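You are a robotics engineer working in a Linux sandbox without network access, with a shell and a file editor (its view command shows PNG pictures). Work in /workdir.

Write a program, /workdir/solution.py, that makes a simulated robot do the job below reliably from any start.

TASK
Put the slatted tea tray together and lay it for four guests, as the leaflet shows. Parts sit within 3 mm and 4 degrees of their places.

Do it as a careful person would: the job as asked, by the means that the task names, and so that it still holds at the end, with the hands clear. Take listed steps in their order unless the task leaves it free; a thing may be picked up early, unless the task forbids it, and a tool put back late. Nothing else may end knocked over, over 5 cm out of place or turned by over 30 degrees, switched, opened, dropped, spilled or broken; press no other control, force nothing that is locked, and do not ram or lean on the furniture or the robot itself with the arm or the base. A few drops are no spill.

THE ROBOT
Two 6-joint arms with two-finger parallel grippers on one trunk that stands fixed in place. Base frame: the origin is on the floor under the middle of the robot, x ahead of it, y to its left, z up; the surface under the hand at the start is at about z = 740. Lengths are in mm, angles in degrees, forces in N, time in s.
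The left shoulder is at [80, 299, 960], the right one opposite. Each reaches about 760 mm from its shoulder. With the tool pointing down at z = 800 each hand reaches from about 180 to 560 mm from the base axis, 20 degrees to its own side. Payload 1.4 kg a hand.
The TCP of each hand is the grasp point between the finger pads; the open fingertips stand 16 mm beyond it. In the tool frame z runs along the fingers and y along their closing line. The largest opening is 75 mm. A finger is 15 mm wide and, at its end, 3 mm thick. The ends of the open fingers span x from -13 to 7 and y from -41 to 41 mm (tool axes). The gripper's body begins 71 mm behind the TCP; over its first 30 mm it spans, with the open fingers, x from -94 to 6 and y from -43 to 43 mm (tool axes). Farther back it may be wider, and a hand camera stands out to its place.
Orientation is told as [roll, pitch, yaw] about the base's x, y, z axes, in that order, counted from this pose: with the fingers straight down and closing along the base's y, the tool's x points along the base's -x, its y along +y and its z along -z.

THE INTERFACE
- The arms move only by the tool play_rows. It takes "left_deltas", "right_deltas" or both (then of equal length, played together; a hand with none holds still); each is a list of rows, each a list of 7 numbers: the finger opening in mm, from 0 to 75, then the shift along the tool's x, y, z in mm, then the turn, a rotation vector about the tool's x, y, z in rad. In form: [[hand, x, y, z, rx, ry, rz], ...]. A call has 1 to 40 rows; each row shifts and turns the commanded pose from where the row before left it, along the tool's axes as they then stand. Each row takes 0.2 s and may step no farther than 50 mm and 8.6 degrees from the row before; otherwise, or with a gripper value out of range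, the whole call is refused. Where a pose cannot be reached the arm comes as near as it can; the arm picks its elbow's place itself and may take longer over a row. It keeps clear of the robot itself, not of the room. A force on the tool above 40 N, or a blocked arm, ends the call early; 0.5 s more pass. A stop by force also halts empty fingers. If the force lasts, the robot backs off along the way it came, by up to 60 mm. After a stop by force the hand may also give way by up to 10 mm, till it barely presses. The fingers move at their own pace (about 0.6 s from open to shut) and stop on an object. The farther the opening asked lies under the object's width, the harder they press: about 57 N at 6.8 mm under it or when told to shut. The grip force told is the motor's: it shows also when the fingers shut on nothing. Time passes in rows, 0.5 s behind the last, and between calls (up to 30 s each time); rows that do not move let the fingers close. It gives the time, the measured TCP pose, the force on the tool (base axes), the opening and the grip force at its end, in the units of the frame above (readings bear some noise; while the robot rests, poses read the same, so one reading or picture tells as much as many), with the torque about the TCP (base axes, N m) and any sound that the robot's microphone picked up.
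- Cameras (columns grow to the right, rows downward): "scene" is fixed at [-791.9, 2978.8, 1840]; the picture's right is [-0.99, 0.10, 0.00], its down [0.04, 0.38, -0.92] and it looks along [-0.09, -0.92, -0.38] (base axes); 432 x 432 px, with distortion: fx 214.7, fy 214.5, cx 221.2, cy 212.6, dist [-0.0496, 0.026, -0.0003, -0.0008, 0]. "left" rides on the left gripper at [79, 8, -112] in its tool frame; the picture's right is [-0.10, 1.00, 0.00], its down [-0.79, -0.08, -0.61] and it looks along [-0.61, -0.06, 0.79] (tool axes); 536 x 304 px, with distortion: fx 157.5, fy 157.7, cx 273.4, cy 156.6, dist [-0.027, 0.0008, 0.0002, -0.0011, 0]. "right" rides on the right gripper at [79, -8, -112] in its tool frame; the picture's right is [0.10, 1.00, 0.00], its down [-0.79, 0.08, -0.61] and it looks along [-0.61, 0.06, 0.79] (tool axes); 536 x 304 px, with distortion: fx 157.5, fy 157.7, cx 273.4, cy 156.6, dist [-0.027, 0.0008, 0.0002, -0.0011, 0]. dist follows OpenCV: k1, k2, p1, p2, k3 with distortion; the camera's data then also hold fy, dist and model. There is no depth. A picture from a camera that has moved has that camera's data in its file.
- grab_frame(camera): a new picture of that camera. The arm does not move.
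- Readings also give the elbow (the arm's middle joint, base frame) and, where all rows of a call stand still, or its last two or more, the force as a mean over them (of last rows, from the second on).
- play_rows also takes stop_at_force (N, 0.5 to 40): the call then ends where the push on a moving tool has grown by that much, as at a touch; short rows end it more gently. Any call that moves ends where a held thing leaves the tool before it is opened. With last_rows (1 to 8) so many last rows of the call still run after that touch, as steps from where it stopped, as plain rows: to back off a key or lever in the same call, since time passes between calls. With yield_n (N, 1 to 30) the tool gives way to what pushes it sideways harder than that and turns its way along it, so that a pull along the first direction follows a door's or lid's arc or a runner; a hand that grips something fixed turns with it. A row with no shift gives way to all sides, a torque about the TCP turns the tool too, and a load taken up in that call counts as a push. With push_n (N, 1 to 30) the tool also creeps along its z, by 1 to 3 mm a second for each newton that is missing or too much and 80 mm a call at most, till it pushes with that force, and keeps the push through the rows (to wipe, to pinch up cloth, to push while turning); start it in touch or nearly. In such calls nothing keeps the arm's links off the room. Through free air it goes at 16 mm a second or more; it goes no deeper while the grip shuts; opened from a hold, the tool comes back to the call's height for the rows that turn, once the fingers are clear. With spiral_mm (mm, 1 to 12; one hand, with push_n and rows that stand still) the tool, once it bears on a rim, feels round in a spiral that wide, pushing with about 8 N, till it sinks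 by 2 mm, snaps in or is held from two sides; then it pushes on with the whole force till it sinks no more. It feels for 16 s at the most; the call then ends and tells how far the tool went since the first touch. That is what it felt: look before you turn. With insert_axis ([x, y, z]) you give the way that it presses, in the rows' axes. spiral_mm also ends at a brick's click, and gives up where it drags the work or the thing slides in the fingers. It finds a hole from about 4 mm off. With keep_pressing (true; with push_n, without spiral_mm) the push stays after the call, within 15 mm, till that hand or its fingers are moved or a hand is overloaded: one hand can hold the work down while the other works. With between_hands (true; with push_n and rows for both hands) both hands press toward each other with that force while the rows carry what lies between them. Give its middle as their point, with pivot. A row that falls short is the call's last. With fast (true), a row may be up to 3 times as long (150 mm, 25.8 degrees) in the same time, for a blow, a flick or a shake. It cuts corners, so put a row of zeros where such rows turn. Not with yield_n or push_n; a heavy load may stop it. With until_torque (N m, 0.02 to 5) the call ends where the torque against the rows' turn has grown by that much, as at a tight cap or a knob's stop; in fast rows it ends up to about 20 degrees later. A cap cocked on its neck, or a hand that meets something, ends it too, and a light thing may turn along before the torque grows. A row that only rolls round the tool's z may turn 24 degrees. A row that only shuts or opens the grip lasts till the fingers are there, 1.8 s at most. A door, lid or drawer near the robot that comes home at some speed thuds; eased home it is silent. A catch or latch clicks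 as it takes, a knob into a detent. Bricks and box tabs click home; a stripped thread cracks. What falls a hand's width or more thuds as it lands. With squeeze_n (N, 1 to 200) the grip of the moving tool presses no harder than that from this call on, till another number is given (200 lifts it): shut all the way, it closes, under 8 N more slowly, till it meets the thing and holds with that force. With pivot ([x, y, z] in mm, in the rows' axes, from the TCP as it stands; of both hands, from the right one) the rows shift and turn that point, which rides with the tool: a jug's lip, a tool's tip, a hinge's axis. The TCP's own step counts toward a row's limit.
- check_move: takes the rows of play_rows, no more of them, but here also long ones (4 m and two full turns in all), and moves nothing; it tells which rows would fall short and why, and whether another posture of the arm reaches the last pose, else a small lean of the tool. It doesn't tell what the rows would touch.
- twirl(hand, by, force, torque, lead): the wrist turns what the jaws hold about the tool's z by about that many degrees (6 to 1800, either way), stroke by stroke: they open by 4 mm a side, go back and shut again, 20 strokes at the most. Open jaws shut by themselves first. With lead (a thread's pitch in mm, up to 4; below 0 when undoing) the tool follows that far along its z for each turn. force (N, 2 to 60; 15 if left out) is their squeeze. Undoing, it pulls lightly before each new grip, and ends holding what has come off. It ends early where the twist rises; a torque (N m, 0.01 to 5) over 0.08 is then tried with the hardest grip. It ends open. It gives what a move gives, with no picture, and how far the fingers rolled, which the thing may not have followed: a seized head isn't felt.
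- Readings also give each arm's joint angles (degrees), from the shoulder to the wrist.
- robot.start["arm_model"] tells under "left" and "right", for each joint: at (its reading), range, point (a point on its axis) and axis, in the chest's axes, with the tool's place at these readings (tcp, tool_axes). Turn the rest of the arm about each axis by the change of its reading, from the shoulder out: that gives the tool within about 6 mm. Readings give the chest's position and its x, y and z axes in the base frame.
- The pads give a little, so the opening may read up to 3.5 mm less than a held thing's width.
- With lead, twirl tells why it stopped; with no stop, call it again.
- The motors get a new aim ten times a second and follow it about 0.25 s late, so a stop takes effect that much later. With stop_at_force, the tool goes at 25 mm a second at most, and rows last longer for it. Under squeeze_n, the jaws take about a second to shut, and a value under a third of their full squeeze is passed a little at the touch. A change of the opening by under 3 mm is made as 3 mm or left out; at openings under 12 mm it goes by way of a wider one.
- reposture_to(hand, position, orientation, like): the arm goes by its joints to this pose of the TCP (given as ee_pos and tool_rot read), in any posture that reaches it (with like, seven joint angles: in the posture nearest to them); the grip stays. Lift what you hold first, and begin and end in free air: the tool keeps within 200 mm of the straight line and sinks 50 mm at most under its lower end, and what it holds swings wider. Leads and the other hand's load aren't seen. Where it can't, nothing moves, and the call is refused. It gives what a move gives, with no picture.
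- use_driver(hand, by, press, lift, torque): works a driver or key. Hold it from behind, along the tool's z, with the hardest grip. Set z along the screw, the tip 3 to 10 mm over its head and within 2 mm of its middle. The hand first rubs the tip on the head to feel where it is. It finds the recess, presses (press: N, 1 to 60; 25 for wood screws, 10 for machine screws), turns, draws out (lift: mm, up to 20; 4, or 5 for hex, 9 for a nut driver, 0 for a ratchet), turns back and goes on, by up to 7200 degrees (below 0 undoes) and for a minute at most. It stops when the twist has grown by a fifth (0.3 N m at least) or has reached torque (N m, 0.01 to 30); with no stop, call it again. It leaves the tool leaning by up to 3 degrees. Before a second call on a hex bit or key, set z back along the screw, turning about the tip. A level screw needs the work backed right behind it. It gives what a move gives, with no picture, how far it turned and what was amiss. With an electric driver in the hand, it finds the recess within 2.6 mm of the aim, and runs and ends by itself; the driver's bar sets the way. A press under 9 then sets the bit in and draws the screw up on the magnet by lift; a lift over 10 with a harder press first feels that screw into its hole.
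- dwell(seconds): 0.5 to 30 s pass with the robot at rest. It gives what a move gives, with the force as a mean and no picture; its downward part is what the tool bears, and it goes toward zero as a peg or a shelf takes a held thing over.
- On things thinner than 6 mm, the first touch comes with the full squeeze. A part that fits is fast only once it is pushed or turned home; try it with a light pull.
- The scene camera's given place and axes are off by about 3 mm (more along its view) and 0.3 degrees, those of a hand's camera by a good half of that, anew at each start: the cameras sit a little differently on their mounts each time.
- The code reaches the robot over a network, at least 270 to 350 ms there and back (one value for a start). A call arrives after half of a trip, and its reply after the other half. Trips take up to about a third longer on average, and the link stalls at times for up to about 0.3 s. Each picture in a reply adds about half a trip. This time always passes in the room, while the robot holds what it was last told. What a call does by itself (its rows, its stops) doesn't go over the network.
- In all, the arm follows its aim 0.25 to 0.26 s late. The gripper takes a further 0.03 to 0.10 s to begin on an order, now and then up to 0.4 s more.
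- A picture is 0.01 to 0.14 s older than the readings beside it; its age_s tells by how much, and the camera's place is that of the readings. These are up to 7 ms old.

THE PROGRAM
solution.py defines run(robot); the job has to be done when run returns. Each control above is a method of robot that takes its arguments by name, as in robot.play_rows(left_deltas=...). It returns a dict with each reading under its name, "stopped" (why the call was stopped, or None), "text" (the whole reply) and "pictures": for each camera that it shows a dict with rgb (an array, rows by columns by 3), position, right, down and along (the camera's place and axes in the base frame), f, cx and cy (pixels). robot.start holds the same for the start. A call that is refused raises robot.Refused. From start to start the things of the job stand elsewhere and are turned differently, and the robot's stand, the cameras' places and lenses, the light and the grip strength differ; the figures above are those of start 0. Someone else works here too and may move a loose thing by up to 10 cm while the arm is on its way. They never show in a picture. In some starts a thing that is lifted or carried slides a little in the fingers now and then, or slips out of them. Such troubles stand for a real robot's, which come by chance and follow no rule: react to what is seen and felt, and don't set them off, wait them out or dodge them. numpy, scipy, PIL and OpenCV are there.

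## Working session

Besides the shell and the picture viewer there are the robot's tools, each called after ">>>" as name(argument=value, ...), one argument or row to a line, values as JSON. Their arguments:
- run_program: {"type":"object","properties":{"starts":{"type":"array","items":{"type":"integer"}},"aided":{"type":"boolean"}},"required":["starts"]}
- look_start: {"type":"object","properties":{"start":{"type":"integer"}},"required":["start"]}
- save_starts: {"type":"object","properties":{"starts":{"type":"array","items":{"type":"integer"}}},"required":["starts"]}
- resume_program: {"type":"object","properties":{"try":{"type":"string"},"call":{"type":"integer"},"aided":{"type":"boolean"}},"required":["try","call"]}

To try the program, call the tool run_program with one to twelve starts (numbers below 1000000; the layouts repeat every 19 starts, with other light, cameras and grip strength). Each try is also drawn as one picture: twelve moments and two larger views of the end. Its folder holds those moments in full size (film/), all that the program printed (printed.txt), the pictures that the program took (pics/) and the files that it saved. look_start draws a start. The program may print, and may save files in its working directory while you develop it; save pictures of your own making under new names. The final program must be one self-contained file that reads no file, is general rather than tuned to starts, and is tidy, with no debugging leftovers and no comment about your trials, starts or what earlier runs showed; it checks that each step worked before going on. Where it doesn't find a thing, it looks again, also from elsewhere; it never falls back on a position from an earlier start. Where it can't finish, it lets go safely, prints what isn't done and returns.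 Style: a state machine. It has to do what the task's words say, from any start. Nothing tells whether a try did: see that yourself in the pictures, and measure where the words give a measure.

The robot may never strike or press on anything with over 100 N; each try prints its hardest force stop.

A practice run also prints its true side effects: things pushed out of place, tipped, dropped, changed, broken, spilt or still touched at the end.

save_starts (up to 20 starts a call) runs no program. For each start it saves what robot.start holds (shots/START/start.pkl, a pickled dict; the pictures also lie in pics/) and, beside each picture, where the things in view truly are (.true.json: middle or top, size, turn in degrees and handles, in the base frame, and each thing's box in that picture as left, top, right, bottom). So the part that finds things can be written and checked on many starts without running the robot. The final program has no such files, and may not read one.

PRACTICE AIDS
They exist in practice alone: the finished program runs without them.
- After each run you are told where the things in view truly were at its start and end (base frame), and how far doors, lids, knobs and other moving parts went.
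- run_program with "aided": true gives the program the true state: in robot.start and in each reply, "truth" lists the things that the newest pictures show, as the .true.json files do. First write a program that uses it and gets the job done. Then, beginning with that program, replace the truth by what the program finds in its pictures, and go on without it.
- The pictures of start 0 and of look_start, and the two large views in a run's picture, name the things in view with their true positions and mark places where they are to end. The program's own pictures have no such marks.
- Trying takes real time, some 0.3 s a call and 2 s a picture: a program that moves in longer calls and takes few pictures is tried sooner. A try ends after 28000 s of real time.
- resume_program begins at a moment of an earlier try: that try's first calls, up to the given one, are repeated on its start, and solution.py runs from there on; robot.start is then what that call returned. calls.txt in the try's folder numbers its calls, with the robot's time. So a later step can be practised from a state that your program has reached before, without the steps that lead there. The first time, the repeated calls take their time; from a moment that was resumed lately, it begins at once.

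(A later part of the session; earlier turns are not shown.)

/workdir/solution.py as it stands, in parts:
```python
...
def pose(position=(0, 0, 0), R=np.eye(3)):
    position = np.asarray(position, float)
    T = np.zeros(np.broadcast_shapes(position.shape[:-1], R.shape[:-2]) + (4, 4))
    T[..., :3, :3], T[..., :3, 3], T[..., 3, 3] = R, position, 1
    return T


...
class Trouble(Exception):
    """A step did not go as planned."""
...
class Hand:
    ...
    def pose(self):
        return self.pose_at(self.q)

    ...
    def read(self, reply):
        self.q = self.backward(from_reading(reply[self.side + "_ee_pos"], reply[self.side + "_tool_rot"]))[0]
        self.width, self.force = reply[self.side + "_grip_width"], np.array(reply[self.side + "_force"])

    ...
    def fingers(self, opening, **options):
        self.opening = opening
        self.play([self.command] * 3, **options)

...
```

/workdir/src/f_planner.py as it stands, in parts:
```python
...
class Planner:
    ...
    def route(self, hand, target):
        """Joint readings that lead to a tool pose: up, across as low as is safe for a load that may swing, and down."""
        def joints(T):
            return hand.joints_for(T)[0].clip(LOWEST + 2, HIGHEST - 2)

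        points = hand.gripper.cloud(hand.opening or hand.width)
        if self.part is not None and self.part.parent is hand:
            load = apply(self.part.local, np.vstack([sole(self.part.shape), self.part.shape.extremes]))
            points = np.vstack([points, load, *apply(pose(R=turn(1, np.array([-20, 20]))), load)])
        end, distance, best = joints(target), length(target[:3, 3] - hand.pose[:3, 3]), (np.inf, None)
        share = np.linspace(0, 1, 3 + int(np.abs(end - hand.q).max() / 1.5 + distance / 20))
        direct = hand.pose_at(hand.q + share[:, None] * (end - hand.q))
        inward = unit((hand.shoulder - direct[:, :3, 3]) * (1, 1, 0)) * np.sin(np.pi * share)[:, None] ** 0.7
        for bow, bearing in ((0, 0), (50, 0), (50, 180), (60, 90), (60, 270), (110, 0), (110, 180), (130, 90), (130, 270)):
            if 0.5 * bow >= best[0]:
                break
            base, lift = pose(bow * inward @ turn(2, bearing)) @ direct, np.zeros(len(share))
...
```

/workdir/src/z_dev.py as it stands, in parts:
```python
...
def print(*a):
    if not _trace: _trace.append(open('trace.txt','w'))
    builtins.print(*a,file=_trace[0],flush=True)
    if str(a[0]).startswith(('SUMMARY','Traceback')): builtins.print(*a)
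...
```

```bash
cd /workdir; cat dev/errs.py; python3 dev/errs.py $(ls runs | grep 023_)
```

```text
import re,sys,numpy as np
np.set_printoptions(linewidth=200,suppress=True,precision=1)
for run in sys.argv[1:]:
    import os
    f=f'/workdir/runs/{run}/trace.txt'
    if not os.path.exists(f): f=f'/workdir/runs/{run}/printed.txt'
    goal='';state='';acc={}
    for l in open(f):
        m=re.match(r'\s*\d+s (\w+) (.*)',l)
        if m:
            state=m[1]
            if state=='reach': goal=re.split(' left| right',m[2])[0]
        m=re.search(r'est \[(.*?)\] yaw (\S+) lean (\S+) TRUE \[(.*?)\] yaw (\S+)',l)
        if m and state in('set_down','feel_in','carry','check'):
            e=np.r_[np.array(m[1].split(),float),float(m[2])];t=np.r_[np.array(m[4].split(),float),float(m[5])]
            acc.setdefault((goal,state=='check'),[]).append((e-t,t))
    print(run)
    for (g,c),v in acc.items():
        if not c:
            d=np.array([a for a,b in v]);ch=acc.get((g,True))
            print(f'  {g:9s} n{len(v):3d} err',d.mean(0),'sd',d.std(0),'| after: err',ch and ch[-1][0],'true',ch and ch[-1][1])
023_start1
  drip pan  n  4 err [-0.3 -0.2  0.2  0.1] sd [0.1 0.2 0.4 0.1] | after: err [-0.6  0.3  0.3 -0. ] true [ 0.   0.  -0.3  0. ]
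  slat 1    n  4 err [-0.  -0.4  0.6 -0. ] sd [0.4 0.3 0.2 0.1] | after: err [ 0.7 -0.4  0.3  0. ] true [0. 0. 0. 0.]
  slat 2    n 13 err [ 0.9 -0.6  1.   0. ] sd [0.4 0.6 0.7 0.2] | after: err [ 1.2  0.1 -0.2  0. ] true [-1.  0.  0.  0.]
  slat 3    n  8 err [ 0.7 -0.6  0.6 -0. ] sd [0.3 0.3 0.7 0.2] | after: err [ 0.3 -0.4 -0.6 -0. ] true [0. 0. 0. 0.]
  slat 4    n  8 err [ 0.6 -0.5 -0.8 -0. ] sd [0.3 0.2 0.3 0.2] | after: err [ 1.1 -0.4 -0.6 -0.2] true [-1.  0.  0.  0.]
  slat 5    n  6 err [ 0.8 -0.4 -0.9  0. ] sd [0.3 0.3 0.3 0.1] | after: err [ 0.8 -0.2 -1.3 -0.1] true [-1.  0.  0.  0.]
  slat 6    n  5 err [-0.1 -0.1 -1.7  0.1] sd [0.2 0.2 0.3 0.1] | after: err [ 0.5 -0.1 -0.6 -0. ] true [-1. -1.  0.  0.]
  pitcher   n  4 err [-0.5  0.8 -0.4 -2. ] sd [0.3 0.4 0.3 0.3] | after: err [-0.7  0.6  0.  -1.2] true [1. 0. 0. 2.]
  teapot    n 15 err [-1.1 -0.2  0.2 -0. ] sd [0.5 0.5 0.3 0.1] | after: err [-1.5 -0.8  0.5  0.1] true [ 2.   0.  -0.5  0. ]
  sieve     n  6 err [1.5 0.5 1.7 0. ] sd [1.1 0.9 3.3 0. ] | after: err [-0.4 -0.1  0.  -0. ] true [0. 1. 0. 0.]
  lid       n 24 err [ 2.  -1.6 -0.2  0. ] sd [1.3 3.  1.9 0. ] | after: err [ 1.3  0.4 -0.  -0. ] true [-2. -1.  0.  0.]
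  cup 1     n  4 err [0.  0.2 0.3 0. ] sd [0.5 0.2 0.2 0. ] | after: err [ 0.5 -0.3  0.   0. ] true [0. 0. 0. 0.]
  cup 2     n  5 err [ 0.2 -0.  -0.4  0. ] sd [0.3 0.3 0.2 0. ] | after: err [ 0.1 -0.4  0.   0. ] true [ 0.  0.  0. -0.]
  cup 3     n  8 err [-0.5 -0.4 -0.5  0. ] sd [0.2 0.3 0.3 0. ] | after: err [-0.1  0.1  0.   0. ] true [ 2.  0.  0. -0.]
  cup 4     n 10 err [-0.2 -0.   0.8  0. ] sd [0.3 0.3 0.4 0. ] | after: err [-0.2  0.1  0.  -0. ] true [0. 0. 0. 0.]
023_start10
  drip pan  n  7 err [-0.   0.1  1.2  0.1] sd [0.2 0.9 0.7 0.2] | after: err [-0.2  0.7  0.3 -0.2] true [ 0.  -2.  -0.3  0. ]
  slat 1    n  7 err [ 0.6 -0.2  0.4  0.1] sd [0.4 0.3 0.2 0.2] | after: err [-0.4  0.6  0.4  0. ] true [ 1. -1.  0.  0.]
  slat 2    n  7 err [-0.  -0.3  0.3 -0. ] sd [0.3 0.4 0.5 0.2] | after: err [-0.5  0.5 -0.2 -0. ] true [ 1. -1.  0.  0.]
  slat 3    n  4 err [-0.  -0.1 -0.3  0. ] sd [0.3 0.3 0.1 0.2] | after: err [-0.1  0.2 -0.3  0.1] true [ 0. -1.  0.  0.]
  slat 4    n  8 err [-0.1 -0.2 -0.9 -0.1] sd [0.3 0.2 0.3 0.1] | after: err [-0.2 -0.  -1.   0.1] true [0. 0. 0. 0.]
  slat 5    n 10 err [-0.5 -0.1 -0.2  0.1] sd [0.2 0.5 0.4 0.2] | after: err [-0.2  0.1 -0.7 -0. ] true [0. 0. 0. 0.]
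  slat 6    n  8 err [-0.2 -0.4  0.5 -0. ] sd [0.3 0.3 0.3 0.1] | after: err [-0.3 -0.2  1.1 -0.1] true [ 0. -1.  0.  0.]
  pitcher   n 13 err [ 0.9 -0.1 -0.   1.1] sd [0.3 0.4 0.3 0.3] | after: err [ 0.7 -0.2  0.   1. ] true [-1.  1.  0. -1.]
  teapot    n  3 err [-2.1  0.  -0.8 -0.1] sd [0.2 0.4 0.3 0.1] | after: err [-2.2  0.2  0.5 -0.4] true [ 3.  -1.  -0.5  0. ]
  sieve     n  8 err [ 0.5  0.3 -0.4  0. ] sd [0.3 0.3 0.3 0. ] | after: err [0.4 0.3 0.  0. ] true [-1.  1.  0. -0.]
  lid       n  6 err [ 1.5 -0.4 -2.6  0. ] sd [0.3 0.3 0.5 0. ] | after: err [ 1.9 -0.3  0.  -0. ] true [-1. -1.  0.  0.]
  cup 1     n  5 err [-0.4  0.2 -0.5  0. ] sd [0.2 0.3 0.3 0. ] | after: err [ 0.2  0.2 -0.   0. ] true [ 0.  0.  0. -0.]
  cup 2     n  4 err [ 0.5 -0.1 -0.9  0. ] sd [0.3 0.3 0.1 0. ] | after: err [ 0.2 -0.1 -0.  -0. ] true [-1. -1.  0.  0.]
  cup 3     n  3 err [0.2 0.4 1.1 0. ] sd [0.2 0.1 0.4 0. ] | after: err [ 0.  0.  0. -0.] true [ 0. -1.  0.  0.]
  cup 4     n  4 err [-1.8  0.1  0.4  0. ] sd [0.2 0.3 0.1 0. ] | after: err [-1.3  0.   0.   0. ] true [ 2. -1.  0. -0.]
023_start11
  drip pan  n  4 err [-0.6  0.2  0.3  0. ] sd [0.4 0.2 0.7 0.1] | after: err [0.3 0.4 0.3 0.1] true [-1.   0.  -0.3  0. ]
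  slat 1    n  7 err [ 0.3 -0.2  1.1 -0. ] sd [0.3 0.2 0.2 0.2] | after: err [-0.3  0.3  0.9  0.1] true [ 1. -1.  0.  0.]
  slat 2    n  7 err [-0.1 -0.   0.8  0.1] sd [0.2 0.2 0.2 0.1] | after: err [ 0.2  0.   0.7 -0.1] true [ 0. -1.  0.  0.]
  slat 3    n  8 err [-0.3  0.1 -0.3 -0. ] sd [0.2 0.4 0.3 0.1] | after: err [ 0.2  0.6 -0.1 -0.1] true [ 0. -1.  0.  0.]
  slat 4    n  3 err [-0.1 -0.2  0.4 -0.1] sd [0.  0.2 0.3 0.3] | after: err [-0.   0.3 -0.  -0. ] true [0. 0. 0. 0.]
  slat 5    n  8 err [-0.5 -0.3  0.5  0.1] sd [0.2 0.3 0.3 0.2] | after: err [-0.7 -0.5  0.3 -0.1] true [1. 0. 0. 0.]
  slat 6    n 16 err [-0.7 -1.9  1.1  0. ] sd [0.3 1.2 0.4 0.2] | after: err [-0.4 -1.2  1.3 -0.1] true [0. 1. 0. 0.]
  pitcher   n 16 err [-0.2  0.5 -0.7 -1.3] sd [0.4 0.4 0.3 0.8] | after: err [-0.2  0.2  0.  -1.1] true [1. 0. 0. 1.]
  teapot    n 23 err [-1.4  0.3 -0.4  0. ] sd [0.4 0.4 0.4 0.2] | after: err [-1.8 -0.1  0.5 -0.6] true [ 2.   1.  -0.5  0. ]
  sieve     n  6 err [ 0.2  0.4 -0.1  0. ] sd [0.4 0.2 0.4 0. ] | after: err [ 0.2  0.6  0.  -0. ] true [0. 0. 0. 0.]
  lid       n  5 err [ 1.   0.6 -2.9  0. ] sd [0.6 0.4 0.2 0. ] | after: err [ 0.8 -0.1 -0.   0. ] true [-1. -1.  0. -0.]
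  cup 1     n  7 err [-0.6  0.1 -0.1  0. ] sd [0.1 0.2 0.3 0. ] | after: err [-0.5 -0.3  0.   0. ] true [1. 0. 0. 0.]
  cup 2     n  4 err [-0.3  0.  -0.4  0. ] sd [0.2 0.1 0.3 0. ] | after: err [-0.5  0.1 -0.   0. ] true [0. 0. 0. 0.]
  cup 3     n  7 err [-0.3 -0.2 -0.2  0. ] sd [0.2 0.2 0.3 0. ] | after: err [ 0.4 -0.1  0.   0. ] true [ 0.  1.  0. -0.]
  cup 4     n  6 err [-0.3  0.  -0.2  0. ] sd [0.2 0.2 0.3 0. ] | after: err [-0.5  0.2  0.   0. ] true [ 0.  0.  0. -0.]
023_start12
  drip pan  n  4 err [0.1 0.1 0.8 0.2] sd [0.2 0.3 0.6 0.3] | after: err [-0.4  0.   0.3 -0.1] true [ 0.   1.  -0.3  0. ]
  slat 1    n 15 err [ 0.4  0.   2.  -0. ] sd [0.3 0.7 0.8 0.2] | after: err [-0.6  0.3  0.8  0. ] true [1. 0. 0. 0.]
  slat 2    n 11 err [ 0.3  0.2 -0.1 -0.2] sd [0.3 0.3 0.4 0.3] | after: err [ 0.5  0.9 -0.3  0.1] true [ 0. -1.  0.  0.]
  slat 3    n  7 err [ 0.5 -0.1 -0.4 -0.2] sd [0.3 0.3 0.2 0.3] | after: err [ 0.5  0.6 -0.3  0.2] true [ 0. -1.  0.  0.]
  slat 4    n  7 err [ 0.   0.1 -0.9 -0.1] sd [0.3 0.3 0.2 0.1] | after: err [-0.1  0.3 -0.7 -0. ] true [0. 0. 0. 0.]
  slat 5    n  8 err [-0.2 -0.1 -0.5 -0.2] sd [0.2 0.4 0.2 0.3] | after: err [-0.1 -0.4 -0.4 -0. ] true [0. 0. 0. 0.]
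023_start13
  drip pan  n  7 err [-0.3  0.   1.1  0.1] sd [0.3 0.2 0.3 0.2] | after: err [-0.9  0.4  0.4 -0.1] true [ 1.   0.  -0.3  0. ]
  slat 1    n  8 err [ 0.2  0.1  0.8 -0.1] sd [0.2 0.3 0.4 0.1] | after: err [ 0.8 -0.5  1.   0.1] true [0. 1. 0. 0.]
  slat 2    n  5 err [ 0.5  0.2 -0.5 -0. ] sd [0.2 0.3 0.4 0.2] | after: err [0.4 0.6 0.1 0.2] true [ 0. -1.  0.  0.]
  slat 3    n 12 err [-0.2 -0.3 -0.8  0.1] sd [0.3 0.5 0.5 0.2] | after: err [ 0.  -0.3 -0.1 -0.1] true [0. 1. 0. 0.]
  slat 4    n 20 err [-0.7 -0.3 -0.1  0. ] sd [0.3 0.5 0.3 0.2] | after: err [-0.5  0.2 -0.2 -0.1] true [ 0. -1.  0.  0.]
  slat 5    n 10 err [-1.1 -0.3 -0.5 -0. ] sd [0.4 0.3 0.3 0.3] | after: err [-0.8 -0.5  0.2 -0.2] true [0. 0. 0. 0.]
  slat 6    n 35 err [-0.6  0.2  3.1 -0. ] sd [0.3 0.3 0.4 0.2] | after: err [-1.   0.1  2.   0. ] true [ 0. -1.  0.  0.]
  pitcher   n  8 err [ 1.1 -0.1  0.1  1.7] sd [0.3 0.4 0.2 0.5] | after: err [1.3 0.1 0.  1.7] true [-2. -1.  0. -2.]
  teapot    n  4 err [-0.9 -0.2 -0.5  0.3] sd [0.6 0.4 0.2 0.2] | after: err [-1.3 -0.1  0.5 -0.4] true [ 1.   0.  -0.5  0. ]
  sieve     n 16 err [ 0.6 -1.4 -1.7  0. ] sd [0.6 0.6 0.4 0. ] | after: err [ 1.3  0.3 -0.   0. ] true [-1. -1.  0. -0.]
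  lid       n  5 err [ 1.2  0.8 -3.   0. ] sd [0.3 0.6 0.4 0. ] | after: err [ 1.3 -0.8 -0.   0. ] true [-1.  0.  0. -0.]
  cup 1     n  6 err [ 0.1  0.1 -0.1  0. ] sd [0.3 0.3 0.2 0. ] | after: err [0.  0.1 0.  0. ] true [ 1.  0.  0. -0.]
  cup 2     n  3 err [-0.1  0.3 -0.3  0. ] sd [0.  0.3 0.3 0. ] | after: err [ 0.3 -0.2 -0.  -0. ] true [-1.  0.  0.  0.]
  cup 3     n  6 err [-0.2  0.1  0.1  0. ] sd [0.2 0.2 0.3 0. ] | after: err [-0.6  0.2  0.  -0. ] true [1. 0. 0. 0.]
  cup 4     n  4 err [-1.1 -0.1 -1.5  0. ] sd [0.2 0.3 0.8 0. ] | after: err [-1.1 -0.6 -0.   0. ] true [ 2.  1.  0. -0.]
023_start15
  drip pan  n  7 err [-0.3 -2.6  3.9  0.1] sd [0.5 0.6 0.7 0.2] | after: err [ 0.6 -0.4  2.1  0.2] true [ 0.   3.  -0.3  0. ]
  slat 1    n  3 err [ 0.3 -0.1  0.2  0.2] sd [0.2 0.  0.4 0.2] | after: err [-0.3  0.1  0.9 -0. ] true [1. 0. 0. 0.]
  slat 2    n  4 err [ 0.8 -0.4  0.1  0. ] sd [0.3 0.1 0.3 0.1] | after: err [ 0.4 -0.4  0.5  0.2] true [0. 0. 0. 0.]
  slat 3    n  7 err [ 0.6 -0.  -0.2  0. ] sd [0.3 0.3 0.2 0.1] | after: err [ 0.2  0.3 -0.2  0.2] true [0. 0. 0. 0.]
  slat 4    n  8 err [ 0.5 -0.3 -0.5 -0.1] sd [0.2 0.2 0.3 0.2] | after: err [ 0.4  0.2 -0.4  0.1] true [ 0. -1.  0.  0.]
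  slat 5    n 21 err [ 0.3 -2.3 -0.2 -0.4] sd [0.3 1.6 0.3 0.4] | after: err [-0.2 -0.3 -0.3  0.1] true [0. 0. 0. 0.]
  slat 6    n  9 err [ 0.  -0.7  0.  -0. ] sd [0.4 0.3 0.2 0.2] | after: err [ 0.5 -1.1  0.7 -0.2] true [-1.  1.  0.  0.]
  pitcher   n  3 err [-1.   1.3 -0.4 -0.4] sd [0.1 0.3 0.3 0.4] | after: err [0.3 0.4 0.  0.7] true [ 1. -1.  0.  1.]
  teapot    n  6 err [-0.7 -0.8  0.1  0.5] sd [0.3 0.3 0.4 0.5] | after: err [-1.2 -0.8  0.5 -0.4] true [ 1.   2.  -0.5 -1. ]
  sieve     n  6 err [-0.  -0.1 -0.3  0. ] sd [0.3 0.3 0.2 0. ] | after: err [-0.3 -0.1  0.   0. ] true [ 1. -1.  0.  0.]
  lid       n  4 err [ 1.   0.1 -1.7  0. ] sd [0.2 0.2 0.2 0. ] | after: err [ 0.8 -0.7 -0.   0. ] true [-1. -0.  0.  0.]
  cup 1     n  4 err [ 0.2  0.3 -0.8  0. ] sd [0.1 0.4 0.1 0. ] | after: err [ 0.7 -0.3 -0.   0. ] true [-1.  0.  0. -0.]
  cup 2     n  3 err [ 1.  -0.3 -1.2  0. ] sd [0.2 0.  0.3 0. ] | after: err [ 0.4 -0.5 -0.   0. ] true [ 0.  0.  0. -0.]
  cup 3     n  3 err [ 1.7  0.7 -2.   0. ] sd [0.1 0.5 0.4 0. ] | after: err [ 0.3 -0.6 -0.1  0. ] true [-1.  0.  0. -0.]
  cup 4     n  9 err [-0.1 -0.5 -0.9  0. ] sd [0.4 0.5 0.6 0. ] | after: err [-0.5 -0.6  0.   0. ] true [0. 0. 0. 0.]
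023_start18
  drip pan  n  4 err [ 0.5  0.2  1.1 -0.1] sd [0.2 0.5 0.6 0.2] | after: err [-0.1  0.4  0.3 -0.2] true [-1.  -1.  -0.3  0. ]
  slat 2    n  6 err [ 0.7 -0.2 -0.1 -0.1] sd [0.1 0.2 0.3 0.3] | after: err None true None
  slat 3    n 12 err [ 0.5 -0.8  0.1 -0.1] sd [0.3 0.6 0.4 0.2] | after: err [ 0.2 -0.1  0.2 -0.1] true [0. 0. 0. 0.]
  slat 4    n  7 err [ 5.9  0.4  3.8 -0. ] sd [13.4  1.6 10.8  0.2] | after: err [ 0.  -0.2 -0.6  0.1] true [0. 1. 0. 0.]
  slat 5    n  8 err [ 0.5 -0.3 -0.7  0. ] sd [0.3 0.4 0.4 0.1] | after: err [ 0.1  0.1 -0.6  0.2] true [0. 0. 0. 0.]
  slat 6    n  8 err [ 0.1 -0.1 -0.5 -0.1] sd [0.2 0.3 0.3 0.1] | after: err [-0.3  0.   0.4 -0.1] true [ 0. -1.  0.  0.]
  pitcher   n  6 err [ 0.4 -0.8 -0.5 -1.2] sd [0.4 0.4 0.3 0.3] | after: err [ 0.2 -0.4 -0.  -0.3] true [-1.  1.  0.  2.]
  teapot    n  5 err [ 0.1  0.4 -0.2 -0.3] sd [0.4 0.3 0.2 0.2] | after: err [-0.3  0.5  0.5 -0.7] true [ 1.  -1.  -0.5  1. ]
  sieve     n  8 err [ 1.1  0.4 -0.9  0. ] sd [0.3 0.2 0.6 0. ] | after: err [ 0.6  0.1 -0.   0. ] true [-1. -1.  0.  0.]
  cup 1     n  4 err [ 0.7  0.2 -0.6  0. ] sd [0.3 0.2 0.2 0. ] | after: err [ 0.6 -0.1  0.   0. ] true [ 0.  0.  0. -0.]
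  cup 2     n  6 err [ 0.9 -0.2 -0.7  0. ] sd [0.3 0.4 0.4 0. ] | after: err [ 0.9  0.1 -0.   0. ] true [-2. -1.  0. -0.]
  cup 3     n 19 err [ 0.7 -0.  -1.2  0. ] sd [0.8 0.7 1.1 0. ] | after: err [ 0.7 -0.6  0.   0. ] true [ 0.  0.  0. -0.]
  cup 4     n  5 err [ 0.3 -0.6 -0.4  0. ] sd [0.3 0.2 0.2 0. ] | after: err [-0.6 -0.4  0.   0. ] true [ 0.  0.  0. -0.]
023_start3
  drip pan  n  8 err [ 2.8 -2.3  3.1  0.1] sd [0.4 0.4 0.5 0.1] | after: err [ 2.7 -3.1  0.5  0. ] true [-2.8  2.8 -0.3  0. ]
  slat 1    n  8 err [ 0.4 -1.   0.4 -0. ] sd [0.3 0.3 0.3 0.1] | after: err [ 0.2 -1.2  0.7 -0. ] true [0.3 0.7 0.  0. ]
  slat 2    n 13 err [ 1.2 -1.   1.2  0.1] sd [0.2 0.5 0.6 0.2] | after: err [ 1.5 -0.1  0.7  0.2] true [-0.8  0.   0.   0. ]
  slat 3    n 17 err [ 1.  -4.   2.4  0.1] sd [0.5 3.8 5.5 0.3] | after: err [ 0.5 -0.7  0.   0.1] true [-0.5  0.7  0.   0. ]
  slat 4    n  8 err [ 0.7  0.5 -1.6  0.1] sd [0.3 0.3 0.3 0.1] | after: err [ 0.   0.  -2.1 -0.2] true [ 0.5 -0.7  0.   0. ]
  slat 5    n  8 err [ 0.6 -0.5 -0.4 -0. ] sd [0.2 0.3 0.2 0.1] | after: err [ 0.6 -0.6 -0.4 -0.1] true [0.1 0.7 0.  0. ]
  slat 6    n 29 err [-0.7 -0.3  0.1 -0.1] sd [0.6 0.6 0.8 0.4] | after: err [-0.4 -0.7  0.4 -0.1] true [-0.1  1.1  0.   0. ]
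  pitcher   n  8 err [ 0.1 -0.4 -0.4 -1.8] sd [0.5 0.3 0.3 0.3] | after: err [ 0.1  0.  -0.  -1.4] true [ 0.1 -0.1  0.   2. ]
  teapot    n  8 err [-0.4  0.  -0.4 -1.3] sd [0.3 0.4 0.3 0.4] | after: err [-1.   0.2  0.5 -0.7] true [-0.5 -0.7 -0.5  2. ]
  sieve     n 16 err [ 1.3 -0.4 -0.3  0. ] sd [0.5 0.3 0.3 0. ] | after: err [ 0.4 -0.1  0.  -0. ] true [0. 0. 0. 0.]
  lid       n  7 err [ 1.6 -0.3 -1.2  0. ] sd [0.3 0.8 0.8 0. ] | after: err [ 2.2 -0.4 -0.1  0. ] true [-2.7  1.7  0.  -0. ]
  cup 1     n  5 err [-0.4  0.2 -0.7  0. ] sd [0.7 0.5 0.4 0. ] | after: err [0.9 0.9 0.  0. ] true [ 0.5 -1.3  0.  -0. ]
  cup 2     n  9 err [-1.6  0.4 -1.4  0. ] sd [3.6 0.8 1.6 0. ] | after: err [-0.4  0.7  0.   0. ] true [ 0.9 -0.3  0.   0. ]
  cup 3     n  5 err [-1.1  0.3 -0.3  0. ] sd [0.4 0.4 0.3 0. ] | after: err [-0.5  0.1  0.   0. ] true [ 1.9 -0.   0.  -0. ]
  cup 4     n  9 err [ 0.5 -0.  -1.   0. ] sd [0.2 0.4 0.3 0. ] | after: err [-0.5 -0.3  0.   0. ] true [-0.5  1.1  0.  -0. ]
023_start6
  drip pan  n  5 err [ 0.1  0.1  0.6 -0. ] sd [0.1 0.5 0.5 0.2] | after: err [-0.6  0.6  0.3  0.1] true [ 0.  -2.  -0.3  0. ]
  slat 1    n  6 err [0.4 0.1 0.1 0. ] sd [0.3 0.2 0.4 0.2] | after: err [-0.3  0.2 -0.2 -0. ] true [1. 0. 0. 0.]
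  slat 2    n  3 err [ 0.2 -0.4 -0.2 -0.1] sd [0.3 0.2 0.2 0.2] | after: err [ 0.9  0.3 -0.6  0.3] true [0. 0. 0. 0.]
  slat 3    n  6 err [ 0.7 -0.1 -0.6 -0. ] sd [0.4 0.3 0.4 0.1] | after: err [ 1.   0.4 -0.3 -0. ] true [ 0. -1.  0.  0.]
  slat 4    n  3 err [ 0.3 -0.1 -0.7 -0.1] sd [0.2 0.3 0.1 0.1] | after: err [ 0.1 -0.5 -1.2  0. ] true [0. 1. 0. 0.]
  slat 5    n  4 err [ 0.5 -0.3 -0.4  0. ] sd [0.3 0.2 0.3 0.2] | after: err [ 0.1 -0.2 -0.9  0.1] true [0. 1. 0. 0.]
  slat 6    n  5 err [-0.  -0.2 -0.9 -0. ] sd [0.2 0.4 0.2 0.2] | after: err [ 0.6 -0.3 -0.2 -0.2] true [-1.  1.  0.  0.]
  pitcher   n  6 err [-0.3  0.4 -0.1 -0.8] sd [0.2 0.3 0.3 0.6] | after: err [-0.5  0.8  0.  -0.7] true [0. 0. 0. 1.]
  teapot    n  4 err [-0.6 -0.2  0.2  0.1] sd [0.3 0.2 0.3 0.2] | after: err [-0.9  0.   0.5 -0.3] true [ 1.   0.  -0.5  0. ]
  sieve     n  4 err [0.3 0.2 0.9 0. ] sd [0.3 0.4 0.3 0. ] | after: err [1.4 0.  0.  0. ] true [-2. -1.  0.  0.]
  lid       n  8 err [ 0.7 -0.3 -0.7  0. ] sd [0.3 0.3 0.3 0. ] | after: err [ 0.5 -0.6  0.  -0. ] true [-1.  0.  0.  0.]
  cup 1     n 11 err [ 0.8 -0.  -1.5  0. ] sd [0.3 0.3 0.3 0. ] | after: err [ 0.5 -0.9 -0.1  0. ] true [ 0. -1.  0.  0.]
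  cup 2     n  4 err [ 1.4 -0.3 -0.6  0. ] sd [0.5 0.3 0.4 0. ] | after: err [ 0.5 -0.7  0.   0. ] true [-1.  1.  0. -0.]
  cup 3     n  4 err [ 1.  -1.  -0.5  0. ] sd [0.3 0.4 0.3 0. ] | after: err [ 0.6 -1.  -0.   0. ] true [ 0.  1.  0. -0.]
  cup 4     n  8 err [-0.6 -0.9 -0.4  0. ] sd [0.3 0.6 0.4 0. ] | after: err [-0.1 -1.  -0.1 -0. ] true [2. 1. 0. 0.]
023_start7
  drip pan  n  5 err [-0.5  0.7  1.9  0. ] sd [0.2 0.3 0.5 0.2] | after: err [-0.8  0.6  0.3 -0.1] true [ 0.  -1.  -0.3  0. ]
  slat 1    n  8 err [ 0.9  0.1  1.  -0.1] sd [0.4 0.3 0.4 0.1] | after: err [ 0.3  0.3  1.5 -0.1] true [ 1. -1.  0.  0.]
  slat 2    n  8 err [ 0.7 -0.5  0.6 -0. ] sd [0.3 0.3 0.3 0.2] | after: err [ 0.6 -0.5  0.7  0.3] true [0. 1. 0. 0.]
  slat 3    n  4 err [ 0.2 -0.  -0.3 -0.1] sd [0.2 0.3 0.4 0.2] | after: err [ 0.  -0.1  0.   0. ] true [0. 1. 0. 0.]
  slat 4    n 12 err [-0.5  0.3 -0.5  0. ] sd [0.3 0.3 0.6 0.2] | after: err [-0.7  0.1  0.2  0. ] true [1. 0. 0. 0.]
  slat 5    n  8 err [-0.7 -0.2  0.1 -0.2] sd [0.2 0.3 0.2 0.2] | after: err [-1.1 -0.5  0.3 -0.2] true [1. 0. 0. 0.]
  slat 6    n 42 err [-1.2 -2.   0.6 -0.3] sd [0.3 1.5 0.6 0.4] | after: err [-1.1 -1.4  1.6 -0.2] true [0. 1. 0. 0.]
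  pitcher   n  8 err [ 0.6 -0.2 -1.  -2.5] sd [0.3 0.3 0.4 0.6] | after: err [ 1.   0.   0.  -2.5] true [-1.  1.  0.  3.]
  teapot    n  4 err [-2.2  0.  -2.1 -0.1] sd [0.4 0.3 0.3 0.3] | after: err [-1.9 -0.4  0.5 -0. ] true [ 3.  -1.  -0.5  0. ]
  sieve     n  6 err [-0.4  0.5 -0.3  0. ] sd [0.4 0.3 0.4 0. ] | after: err [0.2 0.3 0.  0. ] true [ 0.  0.  0. -0.]
  lid       n 16 err [ 0.4  3.7 -4.7  0. ] sd [0.5 0.6 0.5 0. ] | after: err [ 0.8 -1.  -0.2  0. ] true [-0. -1.  0. -0.]
  cup 1     n  5 err [ 0.5 -0.  -0.9  0. ] sd [0.3 0.3 0.2 0. ] | after: err [ 0.4 -0.6  0.   0. ] true [-1.  0.  0. -0.]
  cup 2     n  6 err [-1.1  0.5 -2.1  0. ] sd [0.3 0.2 0.3 0. ] | after: err [-1.  -0.9 -0.   0. ] true [ 2.  1.  0. -0.]
023_start8
  drip pan  n  5 err [-1.1  0.5  0.8  0. ] sd [0.3 0.2 0.3 0.2] | after: err [-0.6  0.3  0.3 -0. ] true [ 0.   0.  -0.3  0. ]
  slat 1    n  8 err [ 0.3 -0.4  2.1 -0.1] sd [0.2 0.3 0.6 0.2] | after: err [ 0.7 -0.3  2.  -0. ] true [0. 0. 0. 0.]
  slat 2    n  8 err [ 0.9  0.1  0.1 -0.2] sd [0.4 0.2 0.1 0.2] | after: err [ 1.4  0.   0.6 -0. ] true [-1.  1.  0.  0.]
  slat 3    n  7 err [ 0.7  0.4 -0.4 -0. ] sd [0.2 0.4 0.2 0.2] | after: err [ 0.5  0.3 -0.   0.3] true [0. 0. 0. 0.]
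  slat 4    n  4 err [ 0.5  0.  -0.3 -0.2] sd [0.2 0.2 0.3 0.2] | after: err [ 0.1 -0.  -0.2  0. ] true [0. 0. 0. 0.]
  slat 5    n 20 err [ 0.5 -0.5 -0.5 -0.3] sd [0.3 0.4 0.4 0.3] | after: err [ 0.4 -0.5 -0.3 -0.2] true [0. 1. 0. 0.]
023_start9
  drip pan  n  6 err [-0.7  0.6  1.3 -0. ] sd [0.5 0.4 0.2 0.2] | after: err [0.1 0.8 0.3 0. ] true [-1.  -1.  -0.3  0. ]
  slat 1    n 17 err [ 1.2 -0.6  0.5 -0. ] sd [0.3 1.  0.4 0.2] | after: err [ 0.1 -0.9  1.6 -0. ] true [1. 1. 0. 0.]
  slat 2    n  6 err [ 1.  -0.2  0.5 -0.1] sd [0.2 0.3 0.2 0.2] | after: err [1.  0.3 0.9 0.2] true [ 0. -1.  0.  0.]
  slat 3    n 27 err [ 0.5 -0.1 -0.2 -0. ] sd [0.3 0.5 0.3 0.2] | after: err [-0.1 -0.1  0.3 -0. ] true [0. 0. 0. 0.]
  slat 4    n  7 err [ 0.1  0.3 -0.4 -0. ] sd [0.2 0.2 0.3 0.1] | after: err [-0.   0.5 -0.1  0.3] true [0. 0. 0. 0.]
  slat 5    n  8 err [-0.1  0.2  0.1  0.1] sd [0.2 0.2 0.3 0.1] | after: err [-0.3  0.5  0.7  0.1] true [0. 0. 0. 0.]
  slat 6    n  8 err [-0.6 -0.4  0.7 -0.2] sd [0.3 0.1 0.2 0.3] | after: err [-0.9 -0.3  1.5 -0.2] true [0. 0. 0. 0.]
  pitcher   n  8 err [ 0.7 -0.1 -0.9 -0.2] sd [0.3 0.4 0.2 0.3] | after: err [ 0.1 -0.2  0.   0. ] true [-2.  0.  0.  0.]
  teapot    n  7 err [ 0.6  0.4 -0.9 -0.4] sd [0.2 0.5 0.3 0.3] | after: err [ 0.6  0.4  0.5 -0.8] true [-1.  -1.  -0.5  1. ]
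  sieve     n  8 err [ 0.2  0.2 -0.4  0. ] sd [0.3 0.4 0.3 0. ] | after: err [ 0.   0.8 -0.  -0. ] true [1. 0. 0. 0.]
  lid       n  8 err [ 0.3  1.2 -3.8  0. ] sd [0.2 0.7 0.5 0. ] | after: err [ 1.  -0.3 -0.1 -0. ] true [-0. -1.  0.  0.]
  cup 1     n  3 err [ 1.1 -0.7  0.4  0. ] sd [0.3 0.3 0.3 0. ] | after: err [ 0.2 -1.1  0.   0. ] true [-1.  2.  0. -0.]
  cup 2     n  3 err [-0.1 -0.  -1.1  0. ] sd [0.3 0.3 0.1 0. ] | after: err [-0.1 -1.   0.   0. ] true [ 0.  1.  0. -0.]
  cup 3     n 10 err [ 0.5  0.2 -0.9  0. ] sd [0.9 0.4 1.3 0. ] | after: err [ 0.5 -0.3  0.   0. ] true [ 0.  1.  0. -0.]
  cup 4     n  4 err [-0.3 -0.1 -0.3  0. ] sd [0.4 0.3 0.3 0. ] | after: err [-1.3  0.1  0.   0. ] true [ 0.  0.  0. -0.]
```

```bash
cd /workdir; cat dev/slips.py; python3 dev/slips.py 01 02 2>&1 | tail -50
```

```text
import sys,re,glob,pickle,os
for d in sys.argv[1:]:
  for f in sorted(glob.glob(f'/workdir/runs/{d}*/trace.txt')):
    L=open(f).read().split('\n');goal=state=''
    for i,l in enumerate(L):
        m=re.match(r'\s*(\d+)s (\w+) ?(.*)',l)
        if m:
            state=m[2]
            if state=='reach': goal=re.sub(r' at \[.*?\]','',m[3]).split(' to ')[0];t=m[1]
        if 'TEXT' in l and 'left the tool' in l or 'has left the fingers' in l:
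            nxt=[re.search(r'T\[.*',x) for x in L[i:i+6] if ' see ' in x][:1]
            print(f.split('/')[-2],t,goal,state,l.split()[1],re.findall(r'row \d+',l),nxt and nxt[0] and nxt[0][0])
013_start8 314 slat 5 left fam 0 tilt 0 carry 227 ['row 6'] None
013_start8 928 sieve left fam 0 tilt 0 carry 690 ['row 4'] T[431.0, -52.0, 753.0] 107.0 0
020_start2 569 teapot left fam 1 tilt 54 carry 429 ['row 12'] T[370.0, 731.0, 768.0] -41.0 0
020_start3 613 slat 4 right fam 0 tilt 0 grasp 394 ['row 6'] T[420.0, -274.0, 746.0] -46.0 0
020_start8 391 slat 5 left fam 0 tilt 0 grasp 295 ['row 6'] T[428.0, 107.0, 746.0] -1.0 0
020_start8 550 pitcher left fam 0 tilt 50 grasp 417 ['row 6'] None
023_start12 172 slat 2 left fam 0 tilt 0 carry 121 ['row 6'] T[416.0, 115.0, 746.0] -2.0 0
023_start3 184 slat 2 right fam 0 tilt 0 grasp 122 ['row 5'] T[339.0, -177.0, 746.0] -48.0 0
023_start8 286 slat 5 left fam 0 tilt 0 carry 199 ['row 9'] T[400.0, 173.0, 775.0] 41.0 26
```

```bash
cd /workdir; cat > src/zz_drop.txt <<'EOF'
def DEV(job,rec):
    rng=np.random.default_rng(int(abs(rec.start['left_ee_pos'][0]*1000+rec.start['right_ee_pos'][1]*77)))
    names=['drip pan','slat 2','slat 4','slat 6','pitcher','teapot','sieve','lid','cup 1','cup 2','cup 4']
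    w=np.array([.6,.6,.6,.6,2,2,1.5,1.5,1,1,1]);todo=set(rng.choice(names,3,replace=False,p=w/w.sum()));print('SUMMARY drops',sorted(map(str,todo)))
    for hand in job.hands:
        def follow(way,*a,f=hand.follow,hand=hand,**k):
            if job._state=='carry' and job.goal.name in todo and len(way)>8:
                todo.discard(job.goal.name);share=rng.uniform(.2,.85);f(way[:int(len(way)*share)],*a,**k)
                print(f'   DROP {job.goal.name} share {share:.2f} from {job.part.pose[:3,3]}')
                hand.fingers(min(75,job.grips.width+6));hand.fingers(0);raise Trouble('practice drop')
            return f(way,*a,**k)
        hand.follow=follow
EOF
cat > build.py <<'EOF'
import glob,sys
files=sorted(glob.glob('/workdir/src/[a-y]_*.py'))+([] if 'final' in sys.argv else ['/workdir/src/z_dev.py'])+(['/workdir/src/zz_drop.txt'] if 'drop' in sys.argv else [])
open('/workdir/solution.py','w').write('\n'.join(open(f).read().rstrip()+'\n' for f in files))
EOF
sed -i 's/np.array(\[-20, 20\])/np.array([-15, 15])/' src/f_planner.py; python3 build.py; python3 -c "import solution"
```

```text
(no output)
```

>>> run_program(
  starts=[7,8,12,3,2,0],
  aided=true,
)

```text
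start 7: the program ran to its end; ended at 1219 s after 794 calls; force stops 0; side effects: none; picture: runs/024_start7/film.png
truly, at the start (base frame, mm): drip pan middle [377.0, 614.0, 752.0], turned -16.0 degrees; slat middle [285.0, 77.0, 746.0], turned 1.0 degrees; slat middle [357.0, 78.0, 746.0], turned 0.0 degrees; slat middle [409.0, 61.0, 746.0], turned 4.0 degrees; slat middle [472.0, 103.0, 746.0], turned 3.0 degrees; slat middle [531.0, 122.0, 746.0], turned -1.0 degrees; slat middle [659.0, 32.0, 746.0], turned 67.0 degrees; clay teapot middle [458.0, 823.0, 768.0], turned 138.0 degrees; clay teapot lid middle [295.0, 817.0, 754.0], turned -4.0 degrees; tea pitcher middle [476.0, -135.0, 773.0], turned 58.0 degrees; tea sieve middle [323.0, -75.0, 753.0], turned 21.0 degrees; tasting cup middle [497.0, 470.0, 756.0], turned -91.0 degrees; tasting cup middle [562.0, 380.0, 756.0], turned 155.0 degrees; tasting cup middle [564.0, 551.0, 756.0], turned 150.0 degrees; tea tray frame middle [370.0, 350.0, 764.0], turned -90.0 degrees
truly, at the end (base frame, mm): drip pan middle [369.0, 350.0, 760.0], turned 90.0 degrees; slat middle [370.0, 450.0, 782.0], turned 90.0 degrees; slat middle [371.0, 370.0, 782.0], turned 90.0 degrees; slat middle [371.0, 330.0, 782.0], turned 90.0 degrees; slat middle [369.0, 411.0, 782.0], turned 90.0 degrees; slat middle [371.0, 291.0, 782.0], turned 90.0 degrees; slat middle [369.0, 251.0, 782.0], turned 90.0 degrees; clay teapot middle [405.0, 409.0, 816.0], turned -90.0 degrees; clay teapot lid middle [406.0, 410.0, 851.0], turned -10.0 degrees; tea pitcher middle [404.0, 290.0, 821.0], turned 91.0 degrees; tea sieve middle [403.0, 290.0, 853.0], turned -38.0 degrees; tasting cup middle [322.0, 319.0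, 804.0], turned 8.0 degrees; tasting cup middle [323.0, 444.0, 804.0], turned -116.0 degrees; tasting cup middle [324.0, 257.0, 804.0], turned -163.0 degrees; tasting cup middle [324.0, 381.0, 804.0], turned 68.0 degrees; tea tray frame middle [370.0, 350.0, 764.0], turned -90.0 degrees
SUMMARY troubles 1 states 185 [('cup 2', 2), ('cup 4', 2)] undone []

start 8: the program ran to its end; ended at 1191 s after 829 calls; force stops 0; side effects: none; picture: runs/024_start8/film.png
truly, at the start (base frame, mm): drip pan middle [329.0, 597.0, 752.0], turned 1.0 degrees; slat middle [231.0, 119.0, 746.0], turned 0.0 degrees; slat middle [283.0, 89.0, 746.0], turned 5.0 degrees; slat middle [364.0, 77.0, 746.0], turned 0.0 degrees; slat middle [427.0, 107.0, 746.0], turned -1.0 degrees; slat middle [475.0, 91.0, 746.0], turned 1.0 degrees; slat middle [547.0, 105.0, 746.0], turned 6.0 degrees; clay teapot middle [332.0, 766.0, 768.0], turned -119.0 degrees; clay teapot lid middle [237.0, 779.0, 754.0], turned -17.0 degrees; tea pitcher middle [670.0, 72.0, 773.0], turned -50.0 degrees; tea sieve middle [406.0, -79.0, 753.0], turned 113.0 degrees; tasting cup middle [545.0, 522.0, 756.0], turned 87.0 degrees; tasting cup middle [484.0, 413.0, 756.0], turned 126.0 degrees; tasting cup middle [529.0, 314.0, 756.0], turned 58.0 degrees; tasting cup middle [480.0, 236.0, 756.0], turned -92.0 degrees; tea tray frame middle [320.0, 350.0, 764.0], turned -90.0 degrees
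truly, at the end (base frame, mm): drip pan middle [321.0, 349.0, 760.0], turned 90.0 degrees; slat middle [319.0, 370.0, 782.0], turned 90.0 degrees; slat middle [320.0, 410.0, 782.0], turned 90.0 degrees; slat middle [321.0, 450.0, 782.0], turned 90.0 degrees; slat middle [321.0, 290.0, 782.0], turned 90.0 degrees; slat middle [320.0, 329.0, 782.0], turned 90.0 degrees; slat middle [322.0, 250.0, 782.0], turned 90.0 degrees; clay teapot middle [356.0, 408.0, 816.0], turned -91.0 degrees; clay teapot lid middle [355.0, 409.0, 851.0], turned -69.0 degrees; tea pitcher middle [357.0, 289.0, 821.0], turned 90.0 degrees; tea sieve middle [358.0, 289.0, 853.0], turned -80.0 degrees; tasting cup middle [275.0, 256.0, 804.0], turned 103.0 degrees; tasting cup middle [273.0, 444.0, 804.0], turned 91.0 degrees; tasting cup middle [273.0, 318.0, 804.0], turned 75.0 degrees; tasting cup middle [273.0, 381.0, 804.0], turned 174.0 degrees; tea tray frame middle [320.0, 350.0, 764.0], turned -90.0 degrees
SUMMARY troubles 0 states 166 [('slat 5', 2)] undone []

start 12: the program ran to its end; ended at 992 s after 642 calls; force stops 0; side effects: none; picture: runs/024_start12/film.png
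truly, at the start (base frame, mm): drip pan middle [322.0, 605.0, 752.0], turned -3.0 degrees; slat middle [223.0, 81.0, 746.0], turned -2.0 degrees; slat middle [289.0, 61.0, 746.0], turned -5.0 degrees; slat middle [359.0, 77.0, 746.0], turned -6.0 degrees; slat middle [416.0, 115.0, 746.0], turned -2.0 degrees; slat middle [475.0, 91.0, 746.0], turned 1.0 degrees; slat middle [621.0, 97.0, 746.0], turned -77.0 degrees; clay teapot middle [407.0, 774.0, 768.0], turned 155.0 degrees; clay teapot lid middle [300.0, 735.0, 754.0], turned -104.0 degrees; tea pitcher middle [342.0, -135.0, 773.0], turned 150.0 degrees; tea sieve middle [599.0, -5.0, 753.0], turned 88.0 degrees; tasting cup middle [551.0, 534.0, 756.0], turned 33.0 degrees; tasting cup middle [464.0, 448.0, 756.0], turned -72.0 degrees; tasting cup middle [475.0, 298.0, 756.0], turned 150.0 degrees; tea tray frame middle [320.0, 350.0, 764.0], turned -90.0 degrees
truly, at the end (base frame, mm): drip pan middle [320.0, 351.0, 760.0], turned 90.0 degrees; slat middle [321.0, 291.0, 782.0], turned 90.0 degrees; slat middle [321.0, 451.0, 782.0], turned 90.0 degrees; slat middle [321.0, 411.0, 782.0], turned 90.0 degrees; slat middle [320.0, 371.0, 782.0], turned 90.0 degrees; slat middle [320.0, 331.0, 782.0], turned 90.0 degrees; slat middle [320.0, 251.0, 782.0], turned -90.0 degrees; clay teapot middle [356.0, 410.0, 816.0], turned -90.0 degrees; clay teapot lid middle [356.0, 411.0, 851.0], turned 84.0 degrees; tea pitcher middle [356.0, 291.0, 821.0], turned 91.0 degrees; tea sieve middle [356.0, 291.0, 853.0], turned 67.0 degrees; tasting cup middle [272.0, 258.0, 804.0], turned 170.0 degrees; tasting cup middle [273.0, 443.0, 804.0], turned 15.0 degrees; tasting cup middle [273.0, 382.0, 804.0],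 turned -153.0 degrees; tasting cup middle [272.0, 320.0, 804.0], turned -159.0 degrees; tea tray frame middle [320.0, 351.0, 764.0], turned -90.0 degrees
SUMMARY troubles 1 states 152 [] undone []

start 3: the program ran to its end; ended at 424 s after 234 calls; force stops 0; side effects: none; picture: runs/024_start3/film.png
truly, at the start (base frame, mm): drip pan middle [644.0, 195.0, 752.0], turned -52.0 degrees; slat middle [209.0, -121.0, 746.0], turned -52.0 degrees; slat middle [236.0, -198.0, 746.0], turned -44.0 degrees; slat middle [342.0, -176.0, 746.0], turned -47.0 degrees; slat middle [354.0, -240.0, 746.0], turned -49.0 degrees; slat middle [423.0, -276.0, 746.0], turned -47.0 degrees; slat middle [465.0, -411.0, 746.0], turned 32.0 degrees; clay teapot middle [802.0, 307.0, 768.0], turned 14.0 degrees; clay teapot lid middle [694.0, 362.0, 754.0], turned 7.0 degrees; tea pitcher middle [413.0, -466.0, 773.0], turned -47.0 degrees; tea sieve middle [253.0, -379.0, 753.0], turned 44.0 degrees; tasting cup middle [699.0, 1.0, 756.0], turned 34.0 degrees; tasting cup middle [635.0, -73.0, 756.0], turned -37.0 degrees; tasting cup middle [593.0, -151.0, 756.0], turned -35.0 degrees; tasting cup middle [531.0, -193.0, 756.0], turned -120.0 degrees; tea tray frame middle [474.0, 21.0, 764.0], turned -135.0 degrees
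truly, at the end (base frame, mm): drip pan middle [474.0, 22.0, 760.0], turned 45.0 degrees; slat middle [209.0, -121.0, 746.0], turned -52.0 degrees; slat middle [325.0, -121.0, 771.0], turned 122.0 degrees; slat middle [239.0, -181.0, 755.0], turned -10.0 degrees; slat middle [336.0, -215.0, 746.0], turned -90.0 degrees; slat middle [423.0, -276.0, 746.0], turned -47.0 degrees; slat middle [465.0, -411.0, 746.0], turned 32.0 degrees; clay teapot middle [802.0, 307.0, 768.0], turned 14.0 degrees; tea pitcher middle [413.0, -466.0, 773.0], turned -47.0 degrees; tea sieve middle [253.0, -379.0, 753.0], turned 44.0 degrees; tasting cup middle [635.0, -73.0, 756.0], turned -37.0 degrees; tasting cup middle [593.0, -151.0, 756.0], turned -35.0 degrees; tasting cup middle [531.0, -193.0, 756.0], turned -120.0 degrees
SUMMARY troubles 2 states 46 [('slat 1', 0), ('slat 2', 0), ('slat 3', 0), ('slat 4', 0), ('slat 5', 0), ('slat 6', 0), ('pitcher', 0), ('teapot', 0), ('sieve', 0), ('lid', 0), ('cup 1', 0), ('cup 2', 0), ('cup 3', 0), ('cup 4', 0)] undone ['slat 1', 'slat 2', 'slat 3', 'slat 4', 'slat 5', 'slat 6', 'pitcher', 'teapot', 'sieve', 'lid', 'cup 1', 'cup 2', 'cup 3', 'cup 4']

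start 2: the program ran to its end; ended at 548 s after 392 calls; force stops 0; side effects: none; picture: runs/024_start2/film.png
truly, at the start (base frame, mm): drip pan middle [357.0, 591.0, 752.0], turned 5.0 degrees; slat middle [243.0, 313.0, 746.0], turned 3.0 degrees; slat middle [292.0, 78.0, 746.0], turned -15.0 degrees; slat middle [402.0, 83.0, 746.0], turned -6.0 degrees; slat middle [462.0, 94.0, 746.0], turned 1.0 degrees; slat middle [526.0, 107.0, 746.0], turned -6.0 degrees; slat middle [583.0, 84.0, 746.0], turned 1.0 degrees; clay teapot middle [462.0, 853.0, 768.0], turned -55.0 degrees; clay teapot lid middle [547.0, 677.0, 754.0], turned -93.0 degrees; tea pitcher middle [472.0, -67.0, 773.0], turned -78.0 degrees; tea sieve middle [312.0, -89.0, 753.0], turned 176.0 degrees; tasting cup middle [565.0, 609.0, 756.0], turned -2.0 degrees; tasting cup middle [571.0, 290.0, 756.0], turned 39.0 degrees; tasting cup middle [559.0, 412.0, 756.0], turned -119.0 degrees; tea tray frame middle [370.0, 350.0, 764.0], turned -90.0 degrees; jasmine middle [425.0, -690.0, 758.0], turned -65.0 degrees
truly, at the end (base frame, mm): drip pan middle [370.0, 350.0, 760.0], turned 90.0 degrees; slat middle [239.0, 312.0, 746.0], turned 0.0 degrees; slat middle [370.0, 410.0, 782.0], turned 90.0 degrees; slat middle [371.0, 370.0, 782.0], turned 90.0 degrees; slat middle [371.0, 330.0, 782.0], turned -90.0 degrees; slat middle [371.0, 290.0, 782.0], turned 90.0 degrees; clay teapot middle [462.0, 853.0, 768.0], turned -55.0 degrees; tea pitcher middle [472.0, -67.0, 773.0], turned -78.0 degrees; tasting cup middle [571.0, 290.0, 756.0], turned 39.0 degrees; tasting cup middle [559.0, 412.0, 756.0], turned -119.0 degrees; tasting cup middle [647.0, 12.0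, 756.0], turned 113.0 degrees; tea tray frame middle [370.0, 350.0, 764.0], turned -90.0 degrees; jasmine middle [425.0, -690.0, 758.0], turned -65.0 degrees; oolong middle [355.0, -775.0, 758.0], turned -90.0 degrees
SUMMARY troubles 0 states 68 [('slat 6', 0), ('pitcher', 0), ('teapot', 0), ('sieve', 0), ('lid', 0), ('cup 1', 0), ('cup 2', 0), ('cup 3', 0), ('cup 4', 0)] undone ['slat 6', 'pitcher', 'teapot', 'sieve', 'lid', 'cup 1', 'cup 2', 'cup 3', 'cup 4']

start 0: the program ran to its end; ended at 1139 s after 732 calls; force stops 0; side effects: none; picture: runs/024_start0/film.png
truly, at the start (base frame, mm): drip pan middle [419.0, 589.0, 752.0], turned 2.0 degrees; slat middle [314.0, 63.0, 746.0], turned 3.0 degrees; slat middle [388.0, 90.0, 746.0], turned -7.0 degrees; slat middle [459.0, 75.0, 746.0], turned -7.0 degrees; slat middle [515.0, 99.0, 746.0], turned 0.0 degrees; slat middle [571.0, 60.0, 746.0], turned -4.0 degrees; slat middle [737.0, 167.0, 746.0], turned 94.0 degrees; clay teapot middle [436.0, 734.0, 768.0], turned -87.0 degrees; clay teapot lid middle [361.0, 767.0, 754.0], turned -117.0 degrees; tea pitcher middle [465.0, -101.0, 773.0], turned 40.0 degrees; tea sieve middle [374.0, -110.0, 753.0], turned -77.0 degrees; tasting cup middle [554.0, 397.0, 756.0], turned 27.0 degrees; tasting cup middle [596.0, 541.0, 756.0], turned -177.0 degrees; tasting cup middle [591.0, 239.0, 756.0], turned 106.0 degrees; tea tray frame middle [420.0, 350.0, 764.0], turned -90.0 degrees; jasmine middle [475.0, -690.0, 758.0], turned -65.0 degrees
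truly, at the end (base frame, mm): drip pan middle [420.0, 349.0, 760.0], turned 90.0 degrees; slat middle [420.0, 450.0, 782.0], turned 90.0 degrees; slat middle [421.0, 410.0, 782.0], turned 90.0 degrees; slat middle [420.0, 370.0, 782.0], turned 90.0 degrees; slat middle [421.0, 329.0, 782.0], turned 90.0 degrees; slat middle [421.0, 290.0, 782.0], turned -90.0 degrees; slat middle [420.0, 250.0, 782.0], turned 90.0 degrees; clay teapot middle [457.0, 409.0, 816.0], turned -89.0 degrees; clay teapot lid middle [458.0, 410.0, 851.0], turned -163.0 degrees; tea pitcher middle [456.0, 289.0, 821.0], turned 89.0 degrees; tea sieve middle [456.0, 289.0, 853.0], turned -27.0 degrees; tasting cup middle [374.0, 443.0, 804.0], turned 17.0 degrees; tasting cup middle [374.0, 318.0, 804.0], turned 110.0 degrees; tasting cup middle [373.0, 382.0, 804.0], turned -47.0 degrees; tasting cup middle [373.0, 258.0, 804.0], turned 104.0 degrees; tea tray frame middle [420.0, 350.0, 764.0], turned -90.0 degrees
SUMMARY troubles 3 states 173 [] undone []
```

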